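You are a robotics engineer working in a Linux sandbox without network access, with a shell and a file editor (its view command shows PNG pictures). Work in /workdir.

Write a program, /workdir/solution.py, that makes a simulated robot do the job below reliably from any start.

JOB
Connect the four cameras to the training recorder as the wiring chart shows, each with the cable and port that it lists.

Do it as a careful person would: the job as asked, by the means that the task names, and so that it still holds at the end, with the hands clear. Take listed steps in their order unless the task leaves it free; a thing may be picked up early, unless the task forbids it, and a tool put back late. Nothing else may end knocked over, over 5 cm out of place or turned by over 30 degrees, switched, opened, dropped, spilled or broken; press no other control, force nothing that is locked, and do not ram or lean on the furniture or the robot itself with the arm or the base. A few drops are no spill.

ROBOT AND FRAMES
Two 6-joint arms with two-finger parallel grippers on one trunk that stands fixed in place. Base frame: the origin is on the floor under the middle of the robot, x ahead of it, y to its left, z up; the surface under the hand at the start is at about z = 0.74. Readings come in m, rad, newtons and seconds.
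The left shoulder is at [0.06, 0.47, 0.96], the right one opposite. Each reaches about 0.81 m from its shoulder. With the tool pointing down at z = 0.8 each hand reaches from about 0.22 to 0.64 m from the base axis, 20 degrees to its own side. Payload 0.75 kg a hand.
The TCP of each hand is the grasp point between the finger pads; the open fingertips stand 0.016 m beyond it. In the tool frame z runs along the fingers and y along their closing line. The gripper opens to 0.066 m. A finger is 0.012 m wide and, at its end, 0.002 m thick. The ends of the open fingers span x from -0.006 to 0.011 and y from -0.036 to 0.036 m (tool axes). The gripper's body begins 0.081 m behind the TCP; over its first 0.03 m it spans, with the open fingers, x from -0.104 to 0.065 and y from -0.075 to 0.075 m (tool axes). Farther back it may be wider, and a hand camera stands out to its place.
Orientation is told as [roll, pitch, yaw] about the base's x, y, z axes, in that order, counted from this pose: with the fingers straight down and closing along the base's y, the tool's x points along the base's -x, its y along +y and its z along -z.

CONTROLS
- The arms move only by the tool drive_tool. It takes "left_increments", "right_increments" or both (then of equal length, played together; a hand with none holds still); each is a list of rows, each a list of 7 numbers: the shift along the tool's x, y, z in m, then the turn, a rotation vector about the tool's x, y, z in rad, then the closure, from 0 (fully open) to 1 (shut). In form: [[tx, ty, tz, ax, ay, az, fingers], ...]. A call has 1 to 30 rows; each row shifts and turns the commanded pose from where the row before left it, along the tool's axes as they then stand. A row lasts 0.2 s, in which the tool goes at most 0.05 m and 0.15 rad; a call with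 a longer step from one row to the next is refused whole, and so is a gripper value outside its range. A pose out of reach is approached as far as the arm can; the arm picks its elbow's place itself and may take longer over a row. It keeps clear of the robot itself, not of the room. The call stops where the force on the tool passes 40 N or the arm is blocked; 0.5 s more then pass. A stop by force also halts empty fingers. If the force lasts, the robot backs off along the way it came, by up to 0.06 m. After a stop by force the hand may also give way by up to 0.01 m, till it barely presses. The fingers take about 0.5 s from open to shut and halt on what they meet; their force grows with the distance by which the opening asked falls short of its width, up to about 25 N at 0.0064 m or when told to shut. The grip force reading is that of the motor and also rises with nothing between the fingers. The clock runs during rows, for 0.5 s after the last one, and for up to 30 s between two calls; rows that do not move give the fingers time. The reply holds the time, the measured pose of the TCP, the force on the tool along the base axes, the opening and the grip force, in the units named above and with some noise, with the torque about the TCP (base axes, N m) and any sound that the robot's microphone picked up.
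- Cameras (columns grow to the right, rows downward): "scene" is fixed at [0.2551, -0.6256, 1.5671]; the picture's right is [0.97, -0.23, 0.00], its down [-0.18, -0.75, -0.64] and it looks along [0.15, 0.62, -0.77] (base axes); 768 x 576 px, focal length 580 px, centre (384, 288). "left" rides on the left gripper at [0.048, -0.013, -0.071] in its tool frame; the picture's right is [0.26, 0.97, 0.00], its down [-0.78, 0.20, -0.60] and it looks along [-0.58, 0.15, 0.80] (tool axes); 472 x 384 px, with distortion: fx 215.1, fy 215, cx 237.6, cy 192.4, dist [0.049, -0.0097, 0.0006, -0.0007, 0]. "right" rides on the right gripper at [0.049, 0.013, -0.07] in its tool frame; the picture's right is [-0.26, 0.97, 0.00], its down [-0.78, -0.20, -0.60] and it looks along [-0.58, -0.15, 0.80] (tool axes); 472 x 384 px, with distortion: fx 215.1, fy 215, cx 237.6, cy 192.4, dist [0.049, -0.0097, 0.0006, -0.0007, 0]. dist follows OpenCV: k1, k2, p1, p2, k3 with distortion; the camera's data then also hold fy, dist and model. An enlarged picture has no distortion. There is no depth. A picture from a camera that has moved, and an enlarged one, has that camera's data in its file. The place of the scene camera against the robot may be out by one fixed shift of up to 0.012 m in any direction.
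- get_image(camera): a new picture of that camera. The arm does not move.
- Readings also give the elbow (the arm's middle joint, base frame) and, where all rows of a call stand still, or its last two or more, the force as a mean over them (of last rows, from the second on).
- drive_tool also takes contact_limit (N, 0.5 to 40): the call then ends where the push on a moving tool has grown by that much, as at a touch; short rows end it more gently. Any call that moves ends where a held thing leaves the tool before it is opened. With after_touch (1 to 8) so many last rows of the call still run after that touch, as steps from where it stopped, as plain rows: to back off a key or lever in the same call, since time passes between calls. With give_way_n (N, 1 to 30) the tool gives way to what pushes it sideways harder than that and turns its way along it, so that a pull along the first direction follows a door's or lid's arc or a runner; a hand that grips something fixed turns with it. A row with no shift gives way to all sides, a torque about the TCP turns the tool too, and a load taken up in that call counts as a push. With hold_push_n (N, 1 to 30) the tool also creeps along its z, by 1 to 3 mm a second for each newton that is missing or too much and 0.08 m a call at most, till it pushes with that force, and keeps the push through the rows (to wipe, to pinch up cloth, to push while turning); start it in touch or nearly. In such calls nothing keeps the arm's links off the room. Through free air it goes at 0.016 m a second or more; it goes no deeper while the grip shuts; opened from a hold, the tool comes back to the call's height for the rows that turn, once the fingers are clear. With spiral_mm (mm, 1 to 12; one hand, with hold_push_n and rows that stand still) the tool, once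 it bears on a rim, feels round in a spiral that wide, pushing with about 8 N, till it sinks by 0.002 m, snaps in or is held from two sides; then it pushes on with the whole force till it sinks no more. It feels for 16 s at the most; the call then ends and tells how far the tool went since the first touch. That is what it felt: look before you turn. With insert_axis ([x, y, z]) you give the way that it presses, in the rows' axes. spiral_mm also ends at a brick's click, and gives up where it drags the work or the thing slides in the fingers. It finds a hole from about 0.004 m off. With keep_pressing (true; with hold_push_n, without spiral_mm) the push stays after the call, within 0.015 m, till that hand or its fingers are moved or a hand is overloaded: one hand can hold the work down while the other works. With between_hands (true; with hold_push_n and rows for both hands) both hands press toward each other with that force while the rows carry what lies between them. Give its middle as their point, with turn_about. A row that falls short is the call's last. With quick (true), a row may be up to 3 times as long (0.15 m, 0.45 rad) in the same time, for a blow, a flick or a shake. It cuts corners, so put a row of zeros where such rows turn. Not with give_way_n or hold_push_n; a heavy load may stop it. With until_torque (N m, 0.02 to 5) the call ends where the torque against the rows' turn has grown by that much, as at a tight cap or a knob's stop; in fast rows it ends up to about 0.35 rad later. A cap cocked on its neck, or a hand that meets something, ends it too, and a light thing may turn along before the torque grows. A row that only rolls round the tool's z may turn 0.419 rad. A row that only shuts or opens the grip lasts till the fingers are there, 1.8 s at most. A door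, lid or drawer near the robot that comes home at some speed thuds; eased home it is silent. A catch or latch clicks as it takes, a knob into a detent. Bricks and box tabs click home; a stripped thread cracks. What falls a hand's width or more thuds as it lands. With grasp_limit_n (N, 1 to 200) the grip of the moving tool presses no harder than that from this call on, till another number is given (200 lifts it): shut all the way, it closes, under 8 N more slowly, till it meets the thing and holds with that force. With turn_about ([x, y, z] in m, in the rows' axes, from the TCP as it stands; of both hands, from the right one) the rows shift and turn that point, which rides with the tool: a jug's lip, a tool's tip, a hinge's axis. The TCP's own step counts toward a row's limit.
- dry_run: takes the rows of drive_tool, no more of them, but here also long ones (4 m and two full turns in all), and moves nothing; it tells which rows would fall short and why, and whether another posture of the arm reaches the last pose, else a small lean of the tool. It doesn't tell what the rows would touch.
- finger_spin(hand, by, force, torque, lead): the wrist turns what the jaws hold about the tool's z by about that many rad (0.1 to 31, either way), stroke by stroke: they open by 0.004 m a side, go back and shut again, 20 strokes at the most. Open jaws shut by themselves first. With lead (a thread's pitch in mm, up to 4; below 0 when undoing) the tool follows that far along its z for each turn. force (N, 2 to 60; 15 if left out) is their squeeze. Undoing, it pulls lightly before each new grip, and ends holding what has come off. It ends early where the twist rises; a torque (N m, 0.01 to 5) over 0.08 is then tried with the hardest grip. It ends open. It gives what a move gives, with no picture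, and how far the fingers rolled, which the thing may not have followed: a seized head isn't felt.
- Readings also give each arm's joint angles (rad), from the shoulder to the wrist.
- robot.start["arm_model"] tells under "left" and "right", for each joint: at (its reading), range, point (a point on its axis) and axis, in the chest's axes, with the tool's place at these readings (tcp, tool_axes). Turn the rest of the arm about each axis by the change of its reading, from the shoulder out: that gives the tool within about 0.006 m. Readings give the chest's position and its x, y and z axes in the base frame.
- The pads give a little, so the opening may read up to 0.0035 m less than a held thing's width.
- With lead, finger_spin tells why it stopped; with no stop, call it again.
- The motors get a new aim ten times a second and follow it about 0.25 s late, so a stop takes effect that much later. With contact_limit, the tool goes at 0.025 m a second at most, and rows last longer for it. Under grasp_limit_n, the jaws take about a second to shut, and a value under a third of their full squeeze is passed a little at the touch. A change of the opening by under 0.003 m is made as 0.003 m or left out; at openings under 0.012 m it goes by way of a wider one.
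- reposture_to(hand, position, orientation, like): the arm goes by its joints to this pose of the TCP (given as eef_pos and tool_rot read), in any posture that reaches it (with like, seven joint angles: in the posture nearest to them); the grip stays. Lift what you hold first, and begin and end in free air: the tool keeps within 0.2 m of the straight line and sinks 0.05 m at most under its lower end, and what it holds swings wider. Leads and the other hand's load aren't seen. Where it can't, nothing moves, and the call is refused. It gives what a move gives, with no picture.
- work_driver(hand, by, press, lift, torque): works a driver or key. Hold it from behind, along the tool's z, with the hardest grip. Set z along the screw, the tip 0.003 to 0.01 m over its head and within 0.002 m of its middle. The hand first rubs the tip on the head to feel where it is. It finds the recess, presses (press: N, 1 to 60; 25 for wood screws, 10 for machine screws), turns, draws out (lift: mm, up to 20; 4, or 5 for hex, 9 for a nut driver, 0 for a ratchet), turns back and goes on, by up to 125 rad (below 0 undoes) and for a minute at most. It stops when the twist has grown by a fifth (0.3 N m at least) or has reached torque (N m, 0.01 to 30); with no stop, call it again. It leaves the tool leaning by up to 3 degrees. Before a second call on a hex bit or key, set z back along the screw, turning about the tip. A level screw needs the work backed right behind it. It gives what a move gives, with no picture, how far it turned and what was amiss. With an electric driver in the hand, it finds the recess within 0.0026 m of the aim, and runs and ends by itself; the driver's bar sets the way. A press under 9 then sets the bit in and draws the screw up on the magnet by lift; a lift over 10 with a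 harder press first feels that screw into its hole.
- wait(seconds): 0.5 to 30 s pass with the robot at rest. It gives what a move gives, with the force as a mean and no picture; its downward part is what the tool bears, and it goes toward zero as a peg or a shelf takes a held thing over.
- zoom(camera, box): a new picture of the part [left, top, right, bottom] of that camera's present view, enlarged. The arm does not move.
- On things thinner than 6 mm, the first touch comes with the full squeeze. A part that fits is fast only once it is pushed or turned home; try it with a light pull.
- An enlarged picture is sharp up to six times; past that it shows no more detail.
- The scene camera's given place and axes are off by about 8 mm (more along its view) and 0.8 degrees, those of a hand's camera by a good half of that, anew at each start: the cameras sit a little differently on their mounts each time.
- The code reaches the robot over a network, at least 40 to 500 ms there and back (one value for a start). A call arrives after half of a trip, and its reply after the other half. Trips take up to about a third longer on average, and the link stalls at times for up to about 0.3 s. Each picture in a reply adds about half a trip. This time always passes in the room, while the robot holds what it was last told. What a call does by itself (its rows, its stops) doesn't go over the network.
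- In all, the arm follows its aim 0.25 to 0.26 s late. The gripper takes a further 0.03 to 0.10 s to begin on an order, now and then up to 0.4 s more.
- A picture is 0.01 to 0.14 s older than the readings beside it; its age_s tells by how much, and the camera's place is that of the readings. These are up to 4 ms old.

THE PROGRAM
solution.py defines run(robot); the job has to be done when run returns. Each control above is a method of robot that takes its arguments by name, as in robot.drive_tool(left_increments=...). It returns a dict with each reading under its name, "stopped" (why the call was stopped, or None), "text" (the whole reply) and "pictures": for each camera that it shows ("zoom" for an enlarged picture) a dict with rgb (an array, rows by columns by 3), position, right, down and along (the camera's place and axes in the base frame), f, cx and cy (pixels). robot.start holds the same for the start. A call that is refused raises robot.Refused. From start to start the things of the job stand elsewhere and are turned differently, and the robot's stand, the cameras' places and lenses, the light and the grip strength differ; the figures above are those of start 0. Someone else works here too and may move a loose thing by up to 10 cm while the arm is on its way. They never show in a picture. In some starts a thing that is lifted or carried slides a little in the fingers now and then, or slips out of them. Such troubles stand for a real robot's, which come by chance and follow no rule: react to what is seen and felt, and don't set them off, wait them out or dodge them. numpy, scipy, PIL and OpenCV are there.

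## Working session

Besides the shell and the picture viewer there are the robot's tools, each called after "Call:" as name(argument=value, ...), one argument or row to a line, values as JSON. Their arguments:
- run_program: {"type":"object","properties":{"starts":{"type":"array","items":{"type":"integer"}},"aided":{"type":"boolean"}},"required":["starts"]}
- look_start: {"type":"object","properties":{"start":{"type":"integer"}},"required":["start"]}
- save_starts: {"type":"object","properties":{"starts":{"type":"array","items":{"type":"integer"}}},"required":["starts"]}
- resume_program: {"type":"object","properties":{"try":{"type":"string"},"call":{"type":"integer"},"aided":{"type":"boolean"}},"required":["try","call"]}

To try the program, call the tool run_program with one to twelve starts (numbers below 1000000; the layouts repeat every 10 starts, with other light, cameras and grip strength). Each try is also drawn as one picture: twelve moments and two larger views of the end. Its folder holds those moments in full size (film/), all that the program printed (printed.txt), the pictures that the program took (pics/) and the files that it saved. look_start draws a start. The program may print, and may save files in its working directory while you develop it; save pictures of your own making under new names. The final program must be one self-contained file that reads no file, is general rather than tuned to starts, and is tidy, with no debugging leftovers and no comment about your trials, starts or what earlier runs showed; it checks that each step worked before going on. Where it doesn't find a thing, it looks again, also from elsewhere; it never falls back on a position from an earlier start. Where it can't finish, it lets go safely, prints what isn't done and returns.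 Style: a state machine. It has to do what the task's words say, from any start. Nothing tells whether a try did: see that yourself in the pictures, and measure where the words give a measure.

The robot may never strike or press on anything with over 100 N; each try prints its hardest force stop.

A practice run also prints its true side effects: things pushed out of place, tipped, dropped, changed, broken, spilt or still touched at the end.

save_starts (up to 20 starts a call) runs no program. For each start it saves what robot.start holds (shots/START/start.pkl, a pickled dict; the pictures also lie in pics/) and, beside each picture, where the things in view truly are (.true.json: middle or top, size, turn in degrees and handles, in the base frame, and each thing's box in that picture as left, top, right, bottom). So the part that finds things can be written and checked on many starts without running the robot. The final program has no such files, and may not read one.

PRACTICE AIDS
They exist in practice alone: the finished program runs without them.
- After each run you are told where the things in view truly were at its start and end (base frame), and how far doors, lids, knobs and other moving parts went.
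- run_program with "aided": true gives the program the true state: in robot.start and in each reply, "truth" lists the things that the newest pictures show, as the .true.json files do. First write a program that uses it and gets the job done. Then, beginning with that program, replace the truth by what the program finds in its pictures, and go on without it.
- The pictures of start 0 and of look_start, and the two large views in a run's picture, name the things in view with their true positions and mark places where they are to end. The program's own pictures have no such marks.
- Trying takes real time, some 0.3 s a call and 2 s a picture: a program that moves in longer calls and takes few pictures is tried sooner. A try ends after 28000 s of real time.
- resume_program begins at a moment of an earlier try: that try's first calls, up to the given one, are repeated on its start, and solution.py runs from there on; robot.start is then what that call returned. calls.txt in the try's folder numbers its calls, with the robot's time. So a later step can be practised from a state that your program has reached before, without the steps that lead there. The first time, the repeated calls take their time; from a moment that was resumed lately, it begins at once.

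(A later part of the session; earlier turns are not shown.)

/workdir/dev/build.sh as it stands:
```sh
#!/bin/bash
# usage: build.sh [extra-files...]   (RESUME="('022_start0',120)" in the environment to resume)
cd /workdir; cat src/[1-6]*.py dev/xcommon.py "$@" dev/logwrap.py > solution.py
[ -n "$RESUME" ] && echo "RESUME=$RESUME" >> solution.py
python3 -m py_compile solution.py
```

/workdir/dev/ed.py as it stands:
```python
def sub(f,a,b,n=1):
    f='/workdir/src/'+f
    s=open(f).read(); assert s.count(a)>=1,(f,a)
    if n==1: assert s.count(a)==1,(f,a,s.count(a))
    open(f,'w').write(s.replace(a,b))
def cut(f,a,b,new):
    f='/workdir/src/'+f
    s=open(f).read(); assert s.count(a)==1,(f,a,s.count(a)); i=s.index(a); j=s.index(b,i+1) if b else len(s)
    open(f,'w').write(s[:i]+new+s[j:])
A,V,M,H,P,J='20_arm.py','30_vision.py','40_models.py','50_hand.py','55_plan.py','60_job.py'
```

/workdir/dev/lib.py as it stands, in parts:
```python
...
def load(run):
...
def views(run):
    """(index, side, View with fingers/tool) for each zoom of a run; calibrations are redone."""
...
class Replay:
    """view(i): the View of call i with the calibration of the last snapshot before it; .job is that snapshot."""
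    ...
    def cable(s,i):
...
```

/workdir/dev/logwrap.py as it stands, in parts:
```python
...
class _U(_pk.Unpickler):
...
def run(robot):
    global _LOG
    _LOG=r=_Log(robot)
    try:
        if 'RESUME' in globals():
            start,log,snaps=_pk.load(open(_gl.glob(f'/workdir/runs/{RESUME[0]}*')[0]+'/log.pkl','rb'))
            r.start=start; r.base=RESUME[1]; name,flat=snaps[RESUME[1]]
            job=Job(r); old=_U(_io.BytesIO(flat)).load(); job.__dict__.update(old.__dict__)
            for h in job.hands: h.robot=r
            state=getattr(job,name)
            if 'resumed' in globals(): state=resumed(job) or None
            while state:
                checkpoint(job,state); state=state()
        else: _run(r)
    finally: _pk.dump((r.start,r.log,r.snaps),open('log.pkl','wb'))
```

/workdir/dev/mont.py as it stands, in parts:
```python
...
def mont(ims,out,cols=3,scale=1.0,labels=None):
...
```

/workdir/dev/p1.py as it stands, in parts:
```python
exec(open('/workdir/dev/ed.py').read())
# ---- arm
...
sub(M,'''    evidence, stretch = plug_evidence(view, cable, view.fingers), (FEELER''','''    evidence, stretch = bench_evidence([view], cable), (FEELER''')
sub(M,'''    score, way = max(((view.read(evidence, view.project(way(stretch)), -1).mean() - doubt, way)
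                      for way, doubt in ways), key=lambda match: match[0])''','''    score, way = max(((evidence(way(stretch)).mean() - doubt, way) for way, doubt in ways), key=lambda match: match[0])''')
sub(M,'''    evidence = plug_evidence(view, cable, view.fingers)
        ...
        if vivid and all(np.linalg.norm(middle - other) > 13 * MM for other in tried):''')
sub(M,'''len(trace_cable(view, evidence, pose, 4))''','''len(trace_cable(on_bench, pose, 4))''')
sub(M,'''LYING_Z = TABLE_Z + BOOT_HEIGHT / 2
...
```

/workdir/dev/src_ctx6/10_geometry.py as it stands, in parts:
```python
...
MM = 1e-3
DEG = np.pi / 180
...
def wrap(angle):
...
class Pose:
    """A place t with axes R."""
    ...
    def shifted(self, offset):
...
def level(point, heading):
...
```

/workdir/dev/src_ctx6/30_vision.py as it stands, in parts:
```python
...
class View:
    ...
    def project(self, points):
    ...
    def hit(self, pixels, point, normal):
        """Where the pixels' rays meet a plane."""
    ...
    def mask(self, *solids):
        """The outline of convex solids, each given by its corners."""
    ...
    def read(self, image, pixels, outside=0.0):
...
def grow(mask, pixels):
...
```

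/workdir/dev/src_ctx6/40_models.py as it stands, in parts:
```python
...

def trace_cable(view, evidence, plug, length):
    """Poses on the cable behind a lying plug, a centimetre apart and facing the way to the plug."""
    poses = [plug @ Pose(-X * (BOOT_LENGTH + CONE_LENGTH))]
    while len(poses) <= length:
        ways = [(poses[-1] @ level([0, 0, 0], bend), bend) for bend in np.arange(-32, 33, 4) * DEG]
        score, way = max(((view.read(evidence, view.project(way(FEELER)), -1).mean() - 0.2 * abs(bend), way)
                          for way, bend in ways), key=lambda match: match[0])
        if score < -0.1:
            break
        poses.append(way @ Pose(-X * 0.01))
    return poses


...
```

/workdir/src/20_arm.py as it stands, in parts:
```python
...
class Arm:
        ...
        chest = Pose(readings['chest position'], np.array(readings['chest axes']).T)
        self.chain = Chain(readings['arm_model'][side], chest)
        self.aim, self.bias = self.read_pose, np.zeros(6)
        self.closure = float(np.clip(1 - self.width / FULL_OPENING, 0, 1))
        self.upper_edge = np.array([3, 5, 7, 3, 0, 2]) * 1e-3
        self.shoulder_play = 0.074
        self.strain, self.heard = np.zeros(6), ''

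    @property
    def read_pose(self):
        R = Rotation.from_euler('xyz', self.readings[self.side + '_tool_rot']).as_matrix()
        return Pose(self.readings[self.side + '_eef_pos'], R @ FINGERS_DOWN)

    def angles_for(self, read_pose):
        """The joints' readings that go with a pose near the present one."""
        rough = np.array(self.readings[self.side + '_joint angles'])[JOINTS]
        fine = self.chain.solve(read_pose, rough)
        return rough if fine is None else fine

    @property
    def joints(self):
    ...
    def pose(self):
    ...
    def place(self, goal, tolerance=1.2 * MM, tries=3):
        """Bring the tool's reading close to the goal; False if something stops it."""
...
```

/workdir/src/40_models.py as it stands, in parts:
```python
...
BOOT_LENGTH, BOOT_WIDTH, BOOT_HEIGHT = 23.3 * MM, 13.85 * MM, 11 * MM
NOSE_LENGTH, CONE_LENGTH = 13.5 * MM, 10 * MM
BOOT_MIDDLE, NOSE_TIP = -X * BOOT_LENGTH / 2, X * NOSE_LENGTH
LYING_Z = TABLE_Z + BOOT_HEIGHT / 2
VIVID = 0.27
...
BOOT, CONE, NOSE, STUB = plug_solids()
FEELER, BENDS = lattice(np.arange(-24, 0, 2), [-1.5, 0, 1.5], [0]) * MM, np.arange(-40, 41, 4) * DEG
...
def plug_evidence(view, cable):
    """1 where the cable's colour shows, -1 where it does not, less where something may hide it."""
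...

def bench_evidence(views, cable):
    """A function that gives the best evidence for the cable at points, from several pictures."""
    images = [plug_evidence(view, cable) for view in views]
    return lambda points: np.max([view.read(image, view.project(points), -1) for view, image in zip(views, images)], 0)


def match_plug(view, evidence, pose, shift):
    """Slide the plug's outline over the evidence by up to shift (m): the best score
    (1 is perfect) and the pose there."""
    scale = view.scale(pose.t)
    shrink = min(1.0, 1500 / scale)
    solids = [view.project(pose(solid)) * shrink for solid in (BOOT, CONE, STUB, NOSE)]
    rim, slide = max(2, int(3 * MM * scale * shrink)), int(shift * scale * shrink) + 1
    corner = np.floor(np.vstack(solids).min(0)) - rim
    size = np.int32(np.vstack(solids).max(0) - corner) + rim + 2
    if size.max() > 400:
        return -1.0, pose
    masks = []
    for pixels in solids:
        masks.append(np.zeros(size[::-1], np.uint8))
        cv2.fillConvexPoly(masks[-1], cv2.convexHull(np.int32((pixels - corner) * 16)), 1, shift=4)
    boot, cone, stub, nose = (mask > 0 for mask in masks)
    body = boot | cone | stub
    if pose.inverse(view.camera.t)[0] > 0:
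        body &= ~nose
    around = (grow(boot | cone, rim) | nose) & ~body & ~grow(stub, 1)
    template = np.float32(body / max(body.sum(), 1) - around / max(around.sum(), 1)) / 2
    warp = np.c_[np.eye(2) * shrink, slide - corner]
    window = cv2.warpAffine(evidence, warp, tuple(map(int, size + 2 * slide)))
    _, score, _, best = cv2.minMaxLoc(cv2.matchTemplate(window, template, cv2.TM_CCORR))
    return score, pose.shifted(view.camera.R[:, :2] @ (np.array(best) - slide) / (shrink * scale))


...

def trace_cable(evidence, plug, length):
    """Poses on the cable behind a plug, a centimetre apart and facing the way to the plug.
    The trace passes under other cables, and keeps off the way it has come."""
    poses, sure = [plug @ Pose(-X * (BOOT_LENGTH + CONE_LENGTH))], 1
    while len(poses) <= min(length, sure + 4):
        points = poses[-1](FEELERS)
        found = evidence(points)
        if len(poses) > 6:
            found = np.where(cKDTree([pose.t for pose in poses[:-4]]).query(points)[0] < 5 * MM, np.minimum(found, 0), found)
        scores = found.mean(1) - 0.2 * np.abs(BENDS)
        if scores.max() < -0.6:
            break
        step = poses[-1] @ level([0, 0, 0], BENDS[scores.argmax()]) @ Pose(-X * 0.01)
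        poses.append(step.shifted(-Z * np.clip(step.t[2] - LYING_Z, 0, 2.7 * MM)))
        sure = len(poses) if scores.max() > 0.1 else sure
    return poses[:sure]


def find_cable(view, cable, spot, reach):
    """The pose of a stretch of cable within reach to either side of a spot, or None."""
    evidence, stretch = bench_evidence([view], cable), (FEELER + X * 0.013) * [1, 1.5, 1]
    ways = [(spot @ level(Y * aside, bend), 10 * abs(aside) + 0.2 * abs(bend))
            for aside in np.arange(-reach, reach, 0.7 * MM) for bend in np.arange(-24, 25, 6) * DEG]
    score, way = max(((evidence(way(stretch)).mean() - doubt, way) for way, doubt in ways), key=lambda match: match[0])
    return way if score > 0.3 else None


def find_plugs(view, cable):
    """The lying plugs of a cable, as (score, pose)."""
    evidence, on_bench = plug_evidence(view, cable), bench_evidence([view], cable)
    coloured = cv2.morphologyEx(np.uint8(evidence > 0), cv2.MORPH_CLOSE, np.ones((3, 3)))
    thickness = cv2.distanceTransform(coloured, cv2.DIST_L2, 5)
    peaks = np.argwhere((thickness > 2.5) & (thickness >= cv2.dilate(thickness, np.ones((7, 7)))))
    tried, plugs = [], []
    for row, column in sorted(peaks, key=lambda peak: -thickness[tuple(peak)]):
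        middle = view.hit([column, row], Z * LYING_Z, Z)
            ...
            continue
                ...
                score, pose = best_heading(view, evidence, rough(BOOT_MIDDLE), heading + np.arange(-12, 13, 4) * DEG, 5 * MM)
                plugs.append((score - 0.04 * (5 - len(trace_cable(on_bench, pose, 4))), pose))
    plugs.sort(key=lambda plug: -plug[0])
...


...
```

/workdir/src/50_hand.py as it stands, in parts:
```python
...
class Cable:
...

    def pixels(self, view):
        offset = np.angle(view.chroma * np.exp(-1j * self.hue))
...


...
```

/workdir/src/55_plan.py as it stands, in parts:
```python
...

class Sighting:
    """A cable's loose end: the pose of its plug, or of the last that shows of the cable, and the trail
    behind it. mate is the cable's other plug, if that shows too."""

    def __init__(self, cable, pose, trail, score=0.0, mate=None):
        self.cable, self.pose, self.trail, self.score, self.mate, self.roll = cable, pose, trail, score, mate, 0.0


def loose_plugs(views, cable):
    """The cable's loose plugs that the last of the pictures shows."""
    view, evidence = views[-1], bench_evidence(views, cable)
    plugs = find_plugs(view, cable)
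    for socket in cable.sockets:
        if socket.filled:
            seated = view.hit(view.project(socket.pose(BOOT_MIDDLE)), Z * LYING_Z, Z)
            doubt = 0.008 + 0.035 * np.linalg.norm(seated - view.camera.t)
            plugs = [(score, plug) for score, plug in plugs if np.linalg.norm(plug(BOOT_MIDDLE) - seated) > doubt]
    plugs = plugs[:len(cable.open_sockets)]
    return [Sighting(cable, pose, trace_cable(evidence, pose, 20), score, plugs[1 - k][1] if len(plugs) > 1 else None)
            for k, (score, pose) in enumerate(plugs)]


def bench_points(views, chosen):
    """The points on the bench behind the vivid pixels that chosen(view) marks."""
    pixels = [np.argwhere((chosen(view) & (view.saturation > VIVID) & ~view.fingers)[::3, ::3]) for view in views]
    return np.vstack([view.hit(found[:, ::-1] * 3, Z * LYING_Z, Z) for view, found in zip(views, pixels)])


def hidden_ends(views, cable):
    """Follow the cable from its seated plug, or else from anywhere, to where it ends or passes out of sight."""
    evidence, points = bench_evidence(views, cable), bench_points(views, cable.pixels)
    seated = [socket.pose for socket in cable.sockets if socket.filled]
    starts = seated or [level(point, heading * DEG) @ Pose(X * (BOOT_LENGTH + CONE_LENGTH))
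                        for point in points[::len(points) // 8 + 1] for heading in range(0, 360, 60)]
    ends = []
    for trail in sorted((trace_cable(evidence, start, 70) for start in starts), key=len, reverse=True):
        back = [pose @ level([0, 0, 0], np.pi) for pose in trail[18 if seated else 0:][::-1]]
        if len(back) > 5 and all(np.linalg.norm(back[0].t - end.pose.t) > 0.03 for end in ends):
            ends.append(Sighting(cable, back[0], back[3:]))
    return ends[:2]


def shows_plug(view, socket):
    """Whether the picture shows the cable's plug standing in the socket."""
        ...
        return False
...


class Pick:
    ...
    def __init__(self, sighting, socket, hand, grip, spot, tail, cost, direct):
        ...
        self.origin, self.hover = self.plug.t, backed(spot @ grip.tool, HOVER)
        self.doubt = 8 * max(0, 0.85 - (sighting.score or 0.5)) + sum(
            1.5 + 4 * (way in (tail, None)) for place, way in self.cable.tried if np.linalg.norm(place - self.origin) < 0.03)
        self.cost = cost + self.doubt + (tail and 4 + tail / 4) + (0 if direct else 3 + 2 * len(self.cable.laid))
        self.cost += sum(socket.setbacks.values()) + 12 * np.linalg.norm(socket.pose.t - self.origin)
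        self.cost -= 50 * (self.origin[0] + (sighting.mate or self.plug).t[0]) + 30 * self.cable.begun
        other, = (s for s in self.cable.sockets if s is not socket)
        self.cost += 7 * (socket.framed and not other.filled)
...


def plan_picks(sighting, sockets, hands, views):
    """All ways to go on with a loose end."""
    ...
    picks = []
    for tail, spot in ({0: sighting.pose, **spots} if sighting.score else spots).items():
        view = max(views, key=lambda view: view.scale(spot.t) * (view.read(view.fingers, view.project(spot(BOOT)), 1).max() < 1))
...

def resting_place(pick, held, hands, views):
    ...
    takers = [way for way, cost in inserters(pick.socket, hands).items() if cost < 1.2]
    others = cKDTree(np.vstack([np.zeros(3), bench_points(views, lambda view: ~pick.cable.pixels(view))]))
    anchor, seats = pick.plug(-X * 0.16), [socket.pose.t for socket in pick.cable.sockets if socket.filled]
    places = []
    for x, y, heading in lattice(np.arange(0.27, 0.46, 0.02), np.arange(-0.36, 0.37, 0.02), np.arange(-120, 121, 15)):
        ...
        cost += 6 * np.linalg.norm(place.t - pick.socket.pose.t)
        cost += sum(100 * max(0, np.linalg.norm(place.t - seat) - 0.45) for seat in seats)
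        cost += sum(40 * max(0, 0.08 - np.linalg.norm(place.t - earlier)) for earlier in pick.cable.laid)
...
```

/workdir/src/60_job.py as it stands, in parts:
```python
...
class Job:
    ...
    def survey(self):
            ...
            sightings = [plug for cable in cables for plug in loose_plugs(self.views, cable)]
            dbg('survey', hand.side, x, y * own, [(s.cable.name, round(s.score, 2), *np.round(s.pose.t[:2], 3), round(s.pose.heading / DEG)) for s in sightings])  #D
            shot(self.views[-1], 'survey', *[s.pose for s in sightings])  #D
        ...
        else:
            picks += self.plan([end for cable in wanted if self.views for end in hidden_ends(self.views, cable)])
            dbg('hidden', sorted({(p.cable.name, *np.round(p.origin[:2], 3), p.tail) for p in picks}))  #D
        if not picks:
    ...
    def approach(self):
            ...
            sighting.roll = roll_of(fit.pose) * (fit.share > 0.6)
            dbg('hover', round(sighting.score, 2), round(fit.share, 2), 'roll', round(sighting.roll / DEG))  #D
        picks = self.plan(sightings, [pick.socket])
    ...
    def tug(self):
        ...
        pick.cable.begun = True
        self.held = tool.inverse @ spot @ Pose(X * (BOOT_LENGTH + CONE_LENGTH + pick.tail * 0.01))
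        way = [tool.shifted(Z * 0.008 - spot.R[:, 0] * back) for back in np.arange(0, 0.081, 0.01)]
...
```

View /tmp/m.png

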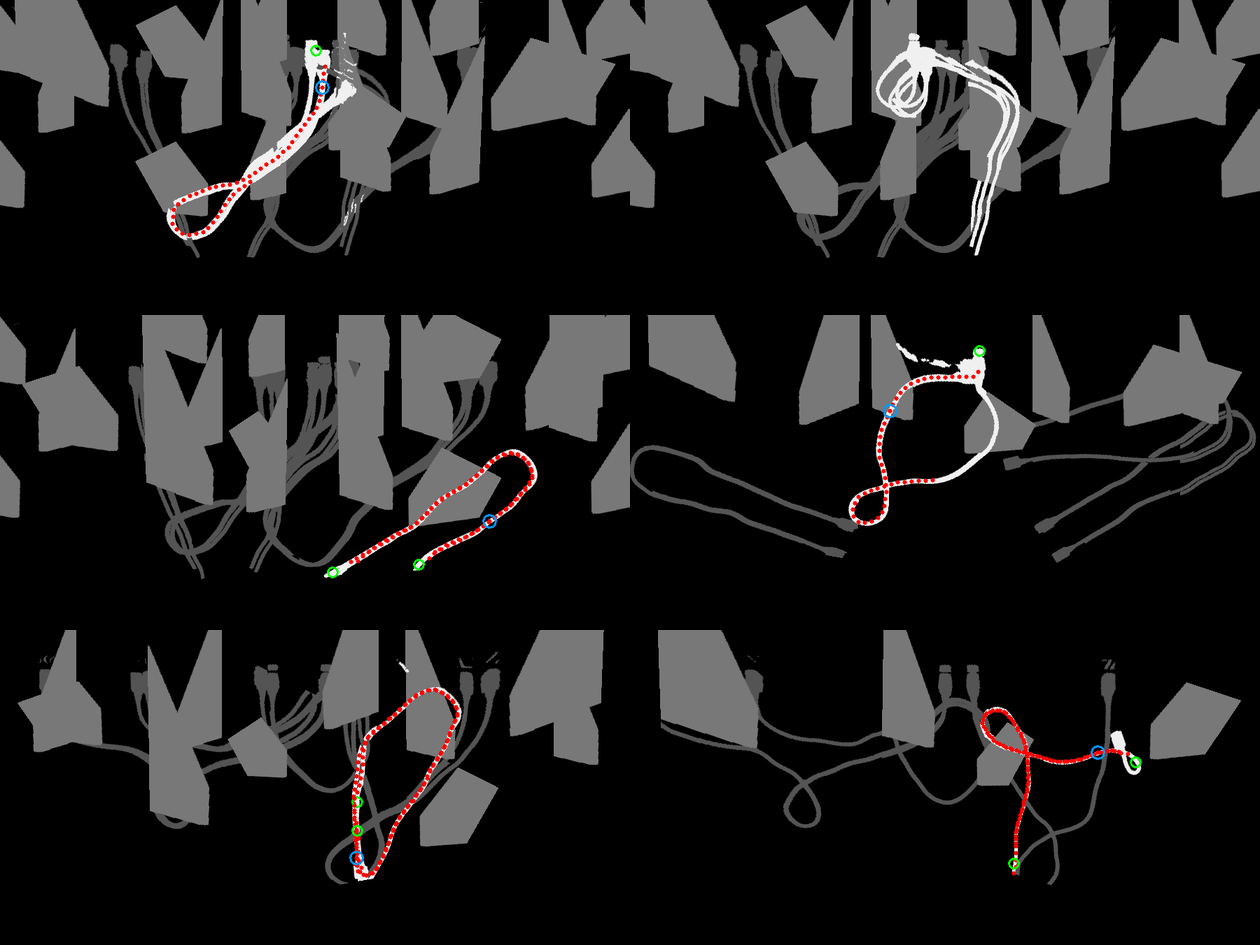

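```bash
cd /workdir && cat > dev/p2.py <<'E'
exec(open('/workdir/dev/ed.py').read())
cut(M,'def bench_evidence','def match_plug','')
sub(M,'def trace_cable(evidence, plug, length):','def trace_cable(view, evidence, plug, length):')
sub(M,'found = evidence(points)','found = view.read(evidence, view.project(points), -1)')
sub(M,'''        step = poses[-1] @ level([0, 0, 0], BENDS[scores.argmax()]) @ Pose(-X * 0.01)
        poses.append(step.shifted(-Z * np.clip(step.t[2] - LYING_Z, 0, 2.7 * MM)))
''','''        poses.append(poses[-1] @ level([0, 0, 0], BENDS[scores.argmax()]) @ Pose(-X * 0.01))
''')
sub(M,'"""Poses on the cable behind a plug,','"""Poses on the cable behind a lying plug,')
sub(M,'bench_evidence([view], cable), (FEELER','plug_evidence(view, cable), (FEELER')
sub(M,'''    score, way = max(((evidence(way(stretch)).mean() - doubt, way) for way, doubt in ways), key=lambda match: match[0])''','''    score, way = max(((view.read(evidence, view.project(way(stretch)), -1).mean() - doubt, way)
                      for way, doubt in ways), key=lambda match: match[0])''')
sub(M,'evidence, on_bench = plug_evidence(view, cable), bench_evidence([view], cable)','evidence = plug_evidence(view, cable)')
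sub(M,'trace_cable(on_bench, pose, 4)','trace_cable(view, evidence, pose, 4)')
cut(P,'class Sighting','def shows_plug','''class Sighting:
    """A cable's loose end: the pose of its plug, with how well that shows (score), or else of the last that
    shows of the cable; and the trail behind it. mate is the cable's other plug, if that shows too."""

    def __init__(self, cable, pose, trail, score=0.0, mate=None):
        self.cable, self.pose, self.trail, self.score, self.mate, self.roll = cable, pose, trail, score, mate, 0.0


def on_bench(view, point):
    """Where on the bench a point above it seems to lie."""
    return view.hit(view.project(point), Z * LYING_Z, Z)


def bench_points(view, chosen):
    """The points on the bench behind those of the chosen pixels that are vivid."""
    pixels = np.argwhere((chosen & (view.saturation > VIVID) & ~view.fingers)[::3, ::3])
    return view.hit(pixels[:, ::-1] * 3, Z * LYING_Z, Z)


def loose_plugs(views, cable):
    """The cable's loose plugs that the last of the pictures shows."""
    view = views[-1]
    plugs = find_plugs(view, cable)
    for seat in cable.seats:
        seated = on_bench(view, seat(BOOT_MIDDLE))
        doubt = 0.008 + 0.035 * np.linalg.norm(seated - view.camera.t)
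        plugs = [(score, plug) for score, plug in plugs if np.linalg.norm(plug(BOOT_MIDDLE) - seated) > doubt]
    plugs = plugs[:len(cable.open_sockets)]
    return [Sighting(cable, pose, max((trace_cable(seen, plug_evidence(seen, cable), pose, 20) for seen in views), key=len),
                     score, plugs[1 - k][1] if len(plugs) > 1 else None) for k, (score, pose) in enumerate(plugs)]


def hidden_ends(view, cable):
    """The places where the cable ends or passes out of sight, other than at a seated plug or the picture's rim."""
    evidence, points = plug_evidence(view, cable), bench_points(view, cable.pixels(view))
    for seat in cable.seats:
        evidence[grow(view.mask(seat(BOOT), seat(CONE)), 3)] = -1
    starts = [level(point, heading * DEG) @ Pose(X * (BOOT_LENGTH + CONE_LENGTH))
              for point in points[::len(points) // 10 + 1] for heading in range(0, 360, 60)]
    ends = []
    for trail in sorted((trace_cable(view, evidence, start, 65) for start in starts), key=len, reverse=True):
        end, *back = (pose @ level([0, 0, 0], np.pi) for pose in trail[::-1])
        beyond = view.read(view.fingers, view.project(end(FEELER + X * 0.035)), 1).max() > 0
        seated = any(np.linalg.norm(on_bench(view, seat(STUB).mean(0)) - end.t) < 0.025
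                     and abs(wrap(end.heading - seat.heading)) < 45 * DEG for seat in cable.seats)
        if len(back) > 7 and not beyond and not seated and all(np.linalg.norm(end.t - e.pose.t) > 0.03 for e in ends):
            ends.append(Sighting(cable, end, back[2:]))
    return ends[:3]


''')
sub(P,'''    others = cKDTree(np.vstack([np.zeros(3), bench_points(views, lambda view: ~pick.cable.pixels(view))]))
    anchor, seats = pick.plug(-X * 0.16), [socket.pose.t for socket in pick.cable.sockets if socket.filled]
''','''    others = cKDTree(np.vstack([np.zeros(3)] + [bench_points(view, ~pick.cable.pixels(view)) for view in views]))
    anchor = pick.plug(-X * 0.16)
''')
sub(P,'np.linalg.norm(place.t - seat) - 0.45) for seat in seats)','np.linalg.norm(place.t - seat.t) - 0.45) for seat in pick.cable.seats)')
sub(P,'''        self.doubt = 8 * max(0, 0.85 - (sighting.score or 0.5)) + sum(
            1.5 + 4 * (way in (tail, None)) for place, way in self.cable.tried if np.linalg.norm(place - self.origin) < 0.03)''','''        self.doubt = 8 * max(0, 0.85 - sighting.score) if sighting.score else 6 - len(sighting.trail) / 10
        self.doubt += sum(1.5 + 4 * (way in (tail, None)) for place, way in self.cable.tried
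                          if np.linalg.norm(place - self.origin) < 0.03)''')
sub(P,'''        self.cost -= 50 * (self.origin[0] + (sighting.mate or self.plug).t[0]) + 30 * self.cable.begun
''','''        self.cost -= 80 if self.cable.begun else 50 * (self.origin[0] + (sighting.mate or self.plug).t[0])
''')
sub(H,'''    def pixels(self, view):''','''    @property
    def seats(self):
        return [socket.pose for socket in self.sockets if socket.filled]

    def pixels(self, view):''')
sub(J,'''[end for cable in wanted if self.views for end in hidden_ends(self.views, cable)]''','''[end for cable in wanted for view in self.views for end in hidden_ends(view, cable)]''')
sub(J,'''sorted({(p.cable.name, *np.round(p.origin[:2], 3), p.tail) for p in picks})''','''sorted({(p.cable.name, *np.round(p.origin[:2], 2)) for p in picks})''')
E
python3 dev/p2.py && cat > dev/b6.py <<'E'
exec(open('/workdir/dev/lib.py').read())
import time
def fix(job):
    for c in job.cables: c.laid=[]
ims=[]
for run,a,b,name in (('031_start101',533,560,'red'),('031_start101',533,560,'purple'),('031_start101',345,372,'purple'),('031_start102',113,127,'orange'),('031_start103',375,392,'purple'),('031_start103',565,574,'purple')):
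    R=Replay(run); idx=[n for n,t in R.lines if a<=n<=b and t.startswith('survey')]
    vs=[R.view(i) for i in idx]; J=R.job; fix(J); c=[c for c in J.cables if c.name==name][0]
    t0=time.time(); ends=[e for v in vs for e in hidden_ends(v,c)]; t1=time.time()
    picks=[p for e in ends for p in plan_picks(e,c.open_sockets,J.hands,vs)]
    print(run,name,len(vs),len(ends),[(p.hand.side[0],p.tail,round(float(p.cost),1)) for p in sorted(picks,key=lambda p:p.cost)[:4]],round(t1-t0,1),round(time.time()-t1,1))
    xs,ys=np.meshgrid(np.arange(0.55,0.1,-0.001),np.arange(0.45,-0.45,-0.001),indexing='ij')
    pts=np.stack([xs,ys,0*xs+LYING_Z],-1); ev=np.max([v.read(c.pixels(v)+0.3*v.coloured,v.project(pts)) for v in vs],0)
    im=np.uint8(np.dstack([ev*180]*3)).copy(); px=lambda t:(int((0.45-t[1])*1e3),int((0.55-t[0])*1e3))
    for e in ends:
        for p in e.trail: cv2.circle(im,px(p.t),2,(255,0,0),-1)
        cv2.circle(im,px(e.pose.t),7,(0,255,0),2)
    if picks: p=min(picks,key=lambda p:p.cost); cv2.circle(im,px(p.spot(BOOT_MIDDLE)),9,(0,150,255),3); cv2.line(im,px(p.spot(BOOT_MIDDLE)),px(p.origin),(0,150,255),2)
    ims.append(im)
mont(ims,'/tmp/m.png',2,0.7)
E
python3 dev/b6.py | cut -c1-260
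```

```text
031_start101 red 13 4 [('l', 3, -31.7), ('r', 3, -31.7), ('l', 5, -31.0), ('r', 5, -31.0)] 1.0 0.2
031_start101 purple 13 5 [('r', 7, -30.6), ('l', 1, -30.3), ('r', 1, -29.1), ('r', 9, -29.0)] 0.7 0.3
031_start101 purple 12 3 [('r', 7, -5.7), ('r', 9, -5.2), ('r', 5, -4.9), ('r', 1, -4.5)] 0.9 0.2
031_start102 orange 5 1 [('r', 3, -66.5), ('r', 5, -66.0), ('r', 9, -65.0), ('l', 12, -64.3)] 0.5 0.1
031_start103 purple 7 2 [('r', 5, -7.4), ('l', 5, -4.4), ('l', 3, -3.8), ('r', 3, -3.8)] 0.7 0.2
031_start103 purple 2 2 [('r', 3, -69.3), ('r', 5, -69.1), ('r', 7, -68.6), ('r', 9, -68.1)] 0.2 0.1
```

View /tmp/m.png

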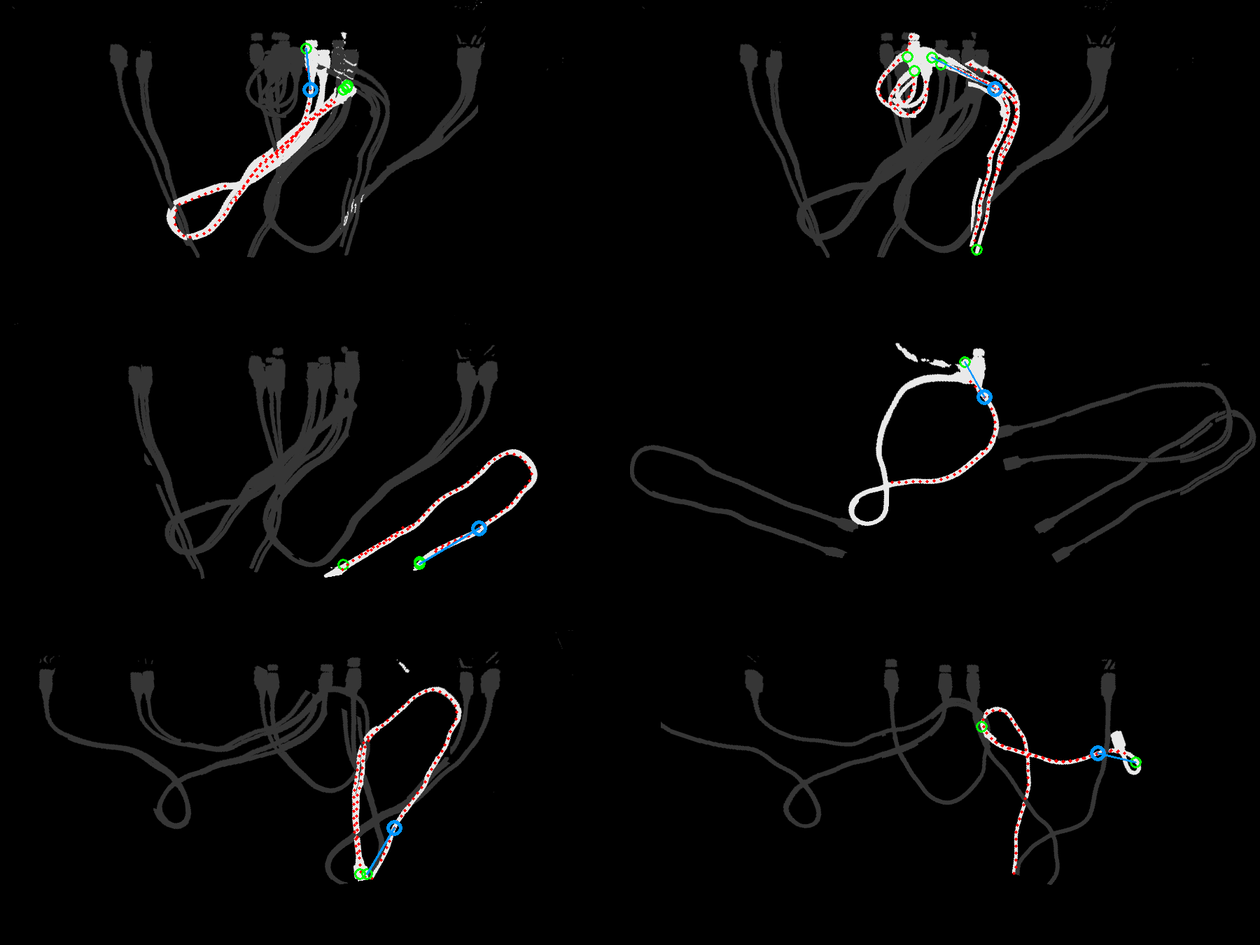

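```bash
cd /workdir && cat > dev/p3.py <<'E'
exec(open('/workdir/dev/ed.py').read())
cut(P,'def hidden_ends','def shows_plug','''def hidden_ends(view, cable):
    """The places where the cable ends or passes out of sight, other than at a seated plug or the picture's rim."""
    def trace(point, heading, length):
        return trace_cable(view, evidence, level(point, heading) @ Pose(-CONE_END), length)

    evidence, points = plug_evidence(view, cable), bench_points(view, cable.pixels(view))
    legs = [pose.t for seat in cable.seats for pose in trace(on_bench(view, seat(CONE_END)), seat.heading, 15)]
    legs, ends = cKDTree([np.zeros(3)] + legs), []
    trails = [trace(point, heading * DEG, 65) for point in points[::len(points) // 10 + 1] for heading in range(0, 360, 60)]
    for trail in sorted((trail for trail in trails if len(trail) > 8), key=len, reverse=True):
        end, *back = (pose @ level([0, 0, 0], np.pi) for pose in trail[::-1])
        beyond = view.read(view.fingers, view.project(end(FEELER + X * 0.035)), 1).max() > 0
        seated = (legs.query([pose.t for pose in back[:10]])[0] < 7 * MM).sum() > 3
        if not beyond and not seated and all(np.linalg.norm(end.t - other.pose.t) > 0.03 for other in ends):
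            ends.append(Sighting(cable, end, back[2:]))
    return ends[:3]


''')
sub(M,'BOOT_MIDDLE, NOSE_TIP = -X * BOOT_LENGTH / 2, X * NOSE_LENGTH','CONE_END, BOOT_MIDDLE, NOSE_TIP = -X * (BOOT_LENGTH + CONE_LENGTH), -X * BOOT_LENGTH / 2, X * NOSE_LENGTH')
sub(M,'[plug @ Pose(-X * (BOOT_LENGTH + CONE_LENGTH))], 1','[plug @ Pose(CONE_END)], 1')
sub(J,'Pose(X * (BOOT_LENGTH + CONE_LENGTH + pick.tail * 0.01))','Pose(X * pick.tail * 0.01 - CONE_END)')
E
python3 dev/p3.py && python3 dev/b6.py | cut -c1-200
cat > dev/res.py <<'E'
def resumed(job):
    for c in job.cables: c.laid=[]; c.tried=[]
    for s in job.sockets: s.setbacks={'left':0,'right':0}
    job.picks_left=40
    global TIME_CAP
    TIME_CAP=job.hand.readings['time_s']+MORE
    return job.survey
E
grep -n "^\[[0-9]*\] -- survey" runs/031_start104/dbg.txt | sed -n 4,6p; grep -n "^\[[0-9]*\] -- survey" runs/031_start101/dbg.txt | sed -n 14,18p;  grep -n "^\[[0-9]*\] -- survey" runs/031_start102/dbg.txt | sed -n 3,4p; cat dev/cap.py
```

```text
031_start101 red 13 3 [('l', 3, -27.2), ('r', 3, -27.2), ('l', 1, -26.8), ('r', 1, -26.8)] 1.1 0.2
031_start101 purple 13 2 [('l', 12, -27.7), ('l', 15, -25.3), ('r', 15, -24.0), ('r', 12, -23.5)] 0.9 0.1
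031_start101 purple 12 3 [('r', 7, -5.7), ('r', 9, -5.2), ('r', 5, -4.9), ('r', 1, -4.5)] 0.8 0.2
031_start102 orange 5 0 [] 0.6 0.0
031_start103 purple 7 2 [('r', 5, -7.4), ('l', 5, -4.4), ('l', 3, -3.8), ('r', 3, -3.8)] 0.6 0.2
031_start103 purple 2 2 [('r', 3, -69.3), ('r', 5, -69.1), ('r', 7, -68.6), ('r', 9, -68.1)] 0.3 0.2
123:[137] -- survey t 215 cpu 13
138:[157] -- survey t 245 cpu 16
157:[180] -- survey t 277 cpu 18
351:[423] -- survey t 677 cpu 27
367:[455] -- survey t 726 cpu 29
380:[481] -- survey t 764 cpu 32
393:[507] -- survey t 800 cpu 33
406:[533] -- survey t 837 cpu 36
105:[115] -- survey t 212 cpu 11
115:[130] -- survey t 237 cpu 13
TIME_CAP=1300
```

View /tmp/m.png

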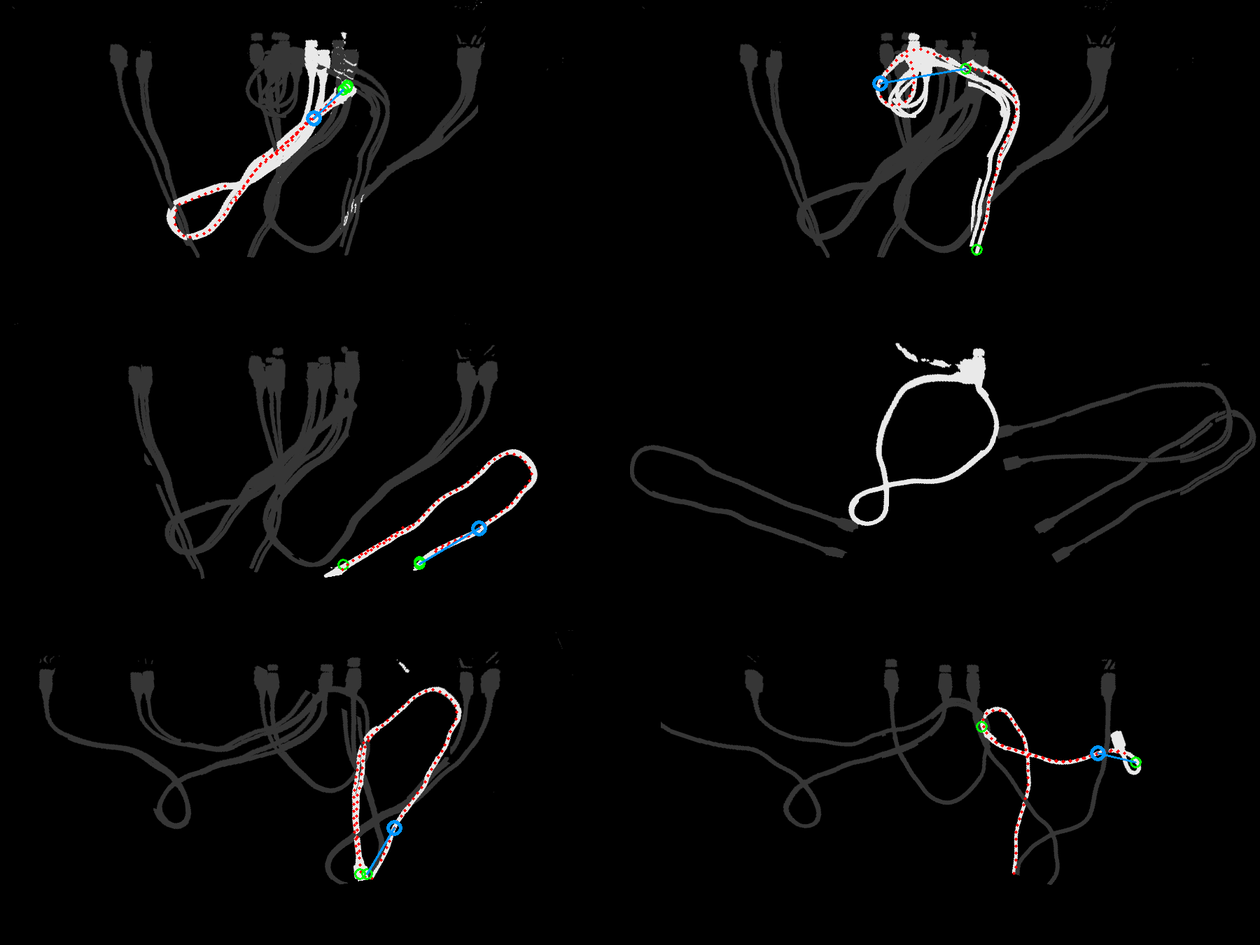

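```bash
cd /workdir && cat > dev/p4.py <<'E'
exec(open('/workdir/dev/ed.py').read())
cut(P,'class Sighting','def on_bench','''class Sighting:
    """A cable's loose end, with the trail behind it and how doubtful it is: the pose of its plug or, where that
    is hidden, of the last that shows of the cable. mate is the cable's other plug, if that shows too."""

    def __init__(self, cable, pose, trail, doubt, mate=None, hidden=False):
        self.cable, self.pose, self.trail, self.doubt = cable, pose, trail, doubt
        self.mate, self.hidden, self.roll = mate, hidden, 0.0


''')
sub(P,'''                     score, plugs[1 - k][1] if len(plugs) > 1 else None) for k, (score, pose) in enumerate(plugs)]''','''                     8 * max(0, 0.85 - score), plugs[1 - k][1] if len(plugs) > 1 else None)
            for k, (score, pose) in enumerate(plugs)]''')
sub(P,''', other than at a seated plug or the picture's rim."""''',''', other than at a seated plug."""''')
cut(P,'        beyond = view.read','def shows_plug','''        at_rim = view.read(view.fingers, view.project(end(FEELER + X * 0.035)), 1).max() > 0
        seated = (legs.query([pose.t for pose in back[:10]])[0] < 7 * MM).sum() > 3
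        if not seated and all(np.linalg.norm(end.t - other.pose.t) > 0.03 for other in ends):
            ends.append(Sighting(cable, end, back[2:], 6 - len(back) / 10 + 7 * at_rim, hidden=True))
    return sorted(ends, key=lambda end: end.doubt)[:2]


''')
sub(P,'''        self.doubt = 8 * max(0, 0.85 - sighting.score) if sighting.score else 6 - len(sighting.trail) / 10
        self.doubt += sum(1.5 + 4 * (way in (tail, None)) for place, way in self.cable.tried
                          if np.linalg.norm(place - self.origin) < 0.03)''','''        self.doubt = sighting.doubt + sum(1.5 + 4 * (way in (tail, None)) for place, way in self.cable.tried
                                          if np.linalg.norm(place - self.origin) < 0.03)''')
sub(P,'({0: sighting.pose, **spots} if sighting.score else spots)','(spots if sighting.hidden else {0: sighting.pose, **spots})')
sub(J,'round(s.score, 2)','round(s.doubt, 1)')
sub(J,'round(sighting.score, 2)','round(sighting.doubt, 1)')
s=open('/workdir/dev/logwrap.py').read()
s=s.replace("""            start,log,snaps=_pk.load(open(_gl.glob(f'/workdir/runs/{RESUME[0]}*')[0]+'/log.pkl','rb'))
""","""            for RES in RESUME:
                start,log,snaps=_pk.load(open(_gl.glob(f'/workdir/runs/{RES[0]}*')[0]+'/log.pkl','rb'))
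                if abs(_U(_io.BytesIO(snaps[RES[1]][1])).load().hand.readings['time_s']-robot.start['time_s'])<1.5: break
            else: raise SystemExit('no snapshot')
""").replace("RESUME[1]","RES[1]")
open('/workdir/dev/logwrap.py','w').write(s)
E
python3 dev/p4.py && python3 dev/b6.py | cut -c1-200; echo "MORE=260" >> dev/res.py; RESUME="[('031_start104',157),('031_start102',115),('031_start101',423)]" dev/build.sh dev/res.py
```

```text
031_start101 red 13 10 [('l', 3, -27.4), ('r', 3, -27.4), ('l', 1, -27.0), ('r', 1, -27.0)] 1.1 0.5
031_start101 purple 13 12 [('r', 3, -23.8), ('r', 5, -23.6), ('r', 7, -23.1), ('r', 12, -23.0)] 1.0 0.7
031_start101 purple 12 10 [('r', 1, -9.0), ('r', 3, -8.5), ('r', 5, -8.0), ('r', 7, -7.5)] 0.9 0.7
031_start102 orange 5 4 [('l', 1, -62.4), ('r', 1, -62.4), ('l', 3, -61.9), ('r', 3, -61.9)] 0.6 0.3
031_start103 purple 7 7 [('r', 1, -24.6), ('r', 7, -24.5), ('r', 3, -24.1), ('r', 9, -23.8)] 0.7 0.5
031_start103 purple 2 2 [('r', 3, -69.5), ('r', 5, -69.3), ('r', 7, -68.8), ('r', 9, -68.3)] 0.3 0.1
```

Call:
resume_program(
  try="runs/031_start104",
  call=157,
)

```text
start 104: the program ran to its end; ended at 525 s after 172 calls; force stops 0; side effects: none; picture: runs/032_start104/film.png
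truly, at the start (base frame, m): red network cable middle [0.334, 0.234, 0.743]; red plug middle [0.247, 0.072, 0.745], turned 160.0 degrees; red plug middle [0.292, 0.055, 0.745], turned 160.0 degrees; green network cable middle [0.375, -0.237, 0.744]; green plug middle [0.406, -0.057, 0.745], turned -16.0 degrees; green plug middle [0.454, -0.069, 0.745], turned -18.0 degrees; orange network cable middle [0.483, 0.288, 0.805]; orange plug middle [0.391, 0.163, 0.746], turned 162.0 degrees; orange plug middle [0.436, 0.148, 0.746], turned 161.0 degrees; purple network cable middle [0.281, -0.269, 0.744]; purple plug middle [0.239, -0.085, 0.745], turned 7.0 degrees; purple plug middle [0.283, -0.091, 0.745], turned 5.0 degrees
truly, at the end (base frame, m): red network cable middle [0.331, 0.248, 0.743]; red plug middle [0.242, 0.079, 0.745], turned 154.0 degrees; red plug middle [0.277, 0.082, 0.745], turned 151.0 degrees; green network cable middle [0.375, -0.237, 0.744]; green plug middle [0.406, -0.057, 0.745], turned -16.0 degrees; green plug middle [0.454, -0.069, 0.745], turned -18.0 degrees; orange network cable middle [0.314, 0.071, 0.757]; orange plug middle [0.328, -0.147, 0.75], turned -163.0 degrees; orange plug middle [0.457, 0.006, 0.772], turned -90.0 degrees; purple network cable middle [0.281, -0.269, 0.744]; purple plug middle [0.239, -0.085, 0.745], turned 7.0 degrees; purple plug middle [0.282, -0.091, 0.745], turned 6.0 degrees; teal t-shirt middle [0.321, -0.686, 0.786], its own corners (two of the hem, then the upper outer ends) [[0.364, -0.588, 0.742], [0.345, -0.62, 0.741], [0.281, -0.59, 0.771], [0.296, -0.59, 0.744]], the middle of its top edge [0.3, -0.745, 0.819], 12% lying open
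Not done: the purple cable's camera is not connected.
Not done: the purple cable's recorder port is not connected.
Not done: the orange cable's camera is not connected.
Not done: the green cable's camera is not connected.
Not done: the green cable's recorder port is not connected.
Not done: the red cable's camera is not connected.
Not done: the red cable's recorder port is not connected.
```

Call:
resume_program(
  try="runs/031_start102",
  call=115,
)

```text
start 102: the program ran to its end; ended at 484 s after 152 calls; force stops 0; side effects: none; picture: runs/033_start102/film.png
truly, at the start (base frame, m): red network cable middle [0.287, 0.318, 0.743]; red plug middle [0.202, 0.155, 0.745], turned 160.0 degrees; red plug middle [0.247, 0.139, 0.745], turned 160.0 degrees; green network cable middle [0.392, -0.261, 0.745]; green plug middle [0.335, -0.089, 0.745], turned 15.0 degrees; green plug middle [0.381, -0.077, 0.745], turned 15.0 degrees; orange network cable middle [0.422, 0.315, 0.745]; orange plug middle [0.409, 0.171, 0.753], turned 142.0 degrees; orange plug middle [0.411, 0.126, 0.746], turned 153.0 degrees; purple network cable middle [0.323, -0.303, 0.743]; purple plug middle [0.206, -0.161, 0.745], turned 32.0 degrees; purple plug middle [0.246, -0.135, 0.745], turned 32.0 degrees
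truly, at the end (base frame, m): red network cable middle [0.285, 0.318, 0.743]; red plug middle [0.202, 0.155, 0.745], turned 160.0 degrees; red plug middle [0.232, 0.144, 0.745], turned 153.0 degrees; green network cable middle [0.31, -0.084, 0.744]; green plug middle [0.324, 0.105, 0.745], turned 4.0 degrees; green plug middle [0.261, 0.074, 0.745], turned 14.0 degrees; orange network cable middle [0.295, -0.17, 0.757]; orange plug middle [0.457, -0.225, 0.772], turned -90.0 degrees; orange plug middle [0.456, -0.044, 0.772], turned -89.0 degrees; purple network cable middle [0.322, -0.305, 0.743]; purple plug middle [0.206, -0.16, 0.746], turned 31.0 degrees; purple plug middle [0.245, -0.139, 0.745], turned 25.0 degrees
Not done: the green cable's camera is not connected.
Not done: the green cable's recorder port is not connected.
Not done: the red cable's camera is not connected.
Not done: the red cable's recorder port is not connected.
Not done: the purple cable's camera is not connected.
Not done: the purple cable's recorder port is not connected.
```

```bash
cd /workdir; python3 dev/brief.py 032 | cut -c1-150; python3 dev/brief.py 033 | cut -c1-150; grep -v "cpu\|survey" runs/032_start104/dbg.txt | cut -c1-150 | head -36; grep "tug width\|hidden" runs/033_start102/dbg.txt | cut -c1-200
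```

```text
== 032_start104
161 Oc R (25,0,0) d [.356 -.093] -76
163 tug Oc R 1 (8,0,0) [.361 -.099] -72. w.0176
179 Oc R (25,0,0) d [.355 -.093] -76
182 Oc L (25,0,-26) r [.36 -.099] -76 g l >(35.-10.-9.)
205 Oc R (25,0,0) d [.356 -.102] -80
207 tug Oc R 3 (8,0,0) [.359 -.101] -76. w.0044 >(35.-2.-45.)
226 Oc R (25,15,0) d [.33 -.026] -64
228 tug Oc R 1 (8,0,0) [.333 -.032] -6. w.0042 >(41..-15.)
247 Oc R (25,0,0) d [.406 -.004] -28
249 tug Oc R 1 (8,0,0) [.408 -.009] -4. w.0046 >(37.8.15.)
268 Oc R (25,0,0) d [.356 .007] -36
270 tug Oc R 1 (8,0,0) [.364 .003] -44. w.0044 >(31.-2.-45.)
290 Oc R (25,0,0) d [.305 -.018] -48
292 tug Oc R 3 (8,0,0) [.308 -.024] -48. w.0189
308 Oc R (25,0,0) d [.305 -.019] -48
311 Oc L (25,0,-35) r [.308 -.024] -48
313 tug Oc L 5 (8,0,-12) [.306 -.026] -48. w.0044 >(33.-16.-75.)
== 033_start102
136 tug Oc L 12 (8,0,0) [.485 -.051] -28. w.0046 >(45.-6.-3.)
155 Oc R (25,0,0) d [.408 -.09 ] -64
157 Oc R (25,0,0) d [.399 -.048] 96
159 Oc R (25,0,0) d [.409 -.084] -64
161 tug Oc R 7 (8,0,0) [.518 -.066] 28. w.0029 >(39..6.)
181 Oc R (25,0,0) d [.435 -.136] -40 g l e HOME
216 Gc R (25,15,0) r [.293 -.096] 116 g l >(35.10.9.)
244 Gc L (21,42,9) d [.323 . ] 132
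247 Gc R (25,0,0) r [.327 -.003] 132 g l >(27.8.9.)
[161] ## pick the orange cable's camera right (25, 0, 0) direct [ 0.356 -0.093] -76 -78.2
[163] hover 0.9 1.0 roll -44
[163] ## tug the orange cable's camera right 1 (8, 0, 0) [ 0.361 -0.099] [353.3 -68.  745.5] ypr [-72.   0.   0.] -70.2
[171] tug width 0.0176 2.1 [-0.5  0.9 -1.9 -2.2 -1.5  0.5]
[171] ## let go
[179] ## pick the orange cable's camera right (25, 0, 0) direct [ 0.355 -0.093] -76 -76.7
[181] hover 0.9 0.97 roll -44
[182] ## pick the orange cable's camera left (25, 0, -26) relay0 [ 0.36  -0.099] -76 -69.8
[184] hover 0.5 1.0 roll -44
[184] grasp the orange cable's camera (25, 0, -26) False [358.9 -96.6 745.5] ypr [-76.   0.   0.]
[186] lying 131 0.98 [358.4 -97.2 747.5] ypr [-76.2  -1.8 -45.7]
[186] opening 0.025849999999999998 0 0.011637938
[188] lying 143 0.88 [358.4 -96.8 748.2] ypr [-76.4  -1.3 -45.8]
[191] down [-2.3 -0.5 -0.9 -2.9 -6.3  0.8]
[192] width 0.013
[194] held 138 0.97 [ 1.8  0.1 -3.7] ypr [0.2 1.2 2.6] w 0.013
[194] ## lay down  [ 350.  -100.   745.5] ypr [-90.   0.   0.]
[196] ## let go
[205] ## pick the orange cable's camera right (25, 0, 0) direct [ 0.356 -0.102] -80 -71.3
[207] hover 0.7 0.97 roll -42
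[207] ## tug the orange cable's camera right 3 (8, 0, 0) [ 0.359 -0.101] [347.5 -50.8 745.5] ypr [-76.   0.   0.] -64.8
[215] tug width 0.0044 5.1 [-0.1  0.  -1.9 -0.3  4.7  2. ]
[216] ## lay down  [350.  -20.  745.5] ypr [-45.   0.   0.]
[218] ## let go
[226] ## pick the orange cable's camera right (25, 15, 0) direct [ 0.33  -0.026] -64 -76.7
[228] hover 0.1 1.0 roll -54
[228] ## tug the orange cable's camera right 1 (8, 0, 0) [ 0.333 -0.032] [319.   -3.1 745.5] ypr [-60.   0.   0.] -66.2
[236] tug width 0.0042 5.2 [ 0.1  0.3 -2.  -4.8  5.9 -0.5]
[237] ## lay down  [410.    0.  745.5] ypr [-15.   0.   0.]
[239] ## let go
[247] ## pick the orange cable's camera right (25, 0, 0) direct [ 0.406 -0.004] -28 -77.8
[249] hover 0.4 0.89 roll -54
[249] ## tug the orange cable's camera right 1 (8, 0, 0) [ 0.408 -0.009] [380.1   5.6 745.5] ypr [-40.   0.   0.] -64.2
[257] tug width 0.0046 4.1 [ 0.2 -1.1 -2.1  1.   7.5 -1.8]
[258] ## lay down  [370.   80.  745.5] ypr [15.  0.  0.]
[260] ## let go
[136] hidden [('green', 0.33, -0.09), ('green', 0.33, -0.08), ('green', 0.38, -0.07), ('orange', 0.26, 0.13), ('orange', 0.3, 0.1), ('orange', 0.31, 0.04), ('orange', 0.36, -0.06), ('orange', 0.4, 0.6
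[143] tug width 0.0046 3.5 [ 0.8  0.2 -2.5 -4.9 -3.4  1.9]
[170] tug width 0.0029 2.7 [ 4.   1.6 -1.6 -0.6 10.2 -6.2]
```

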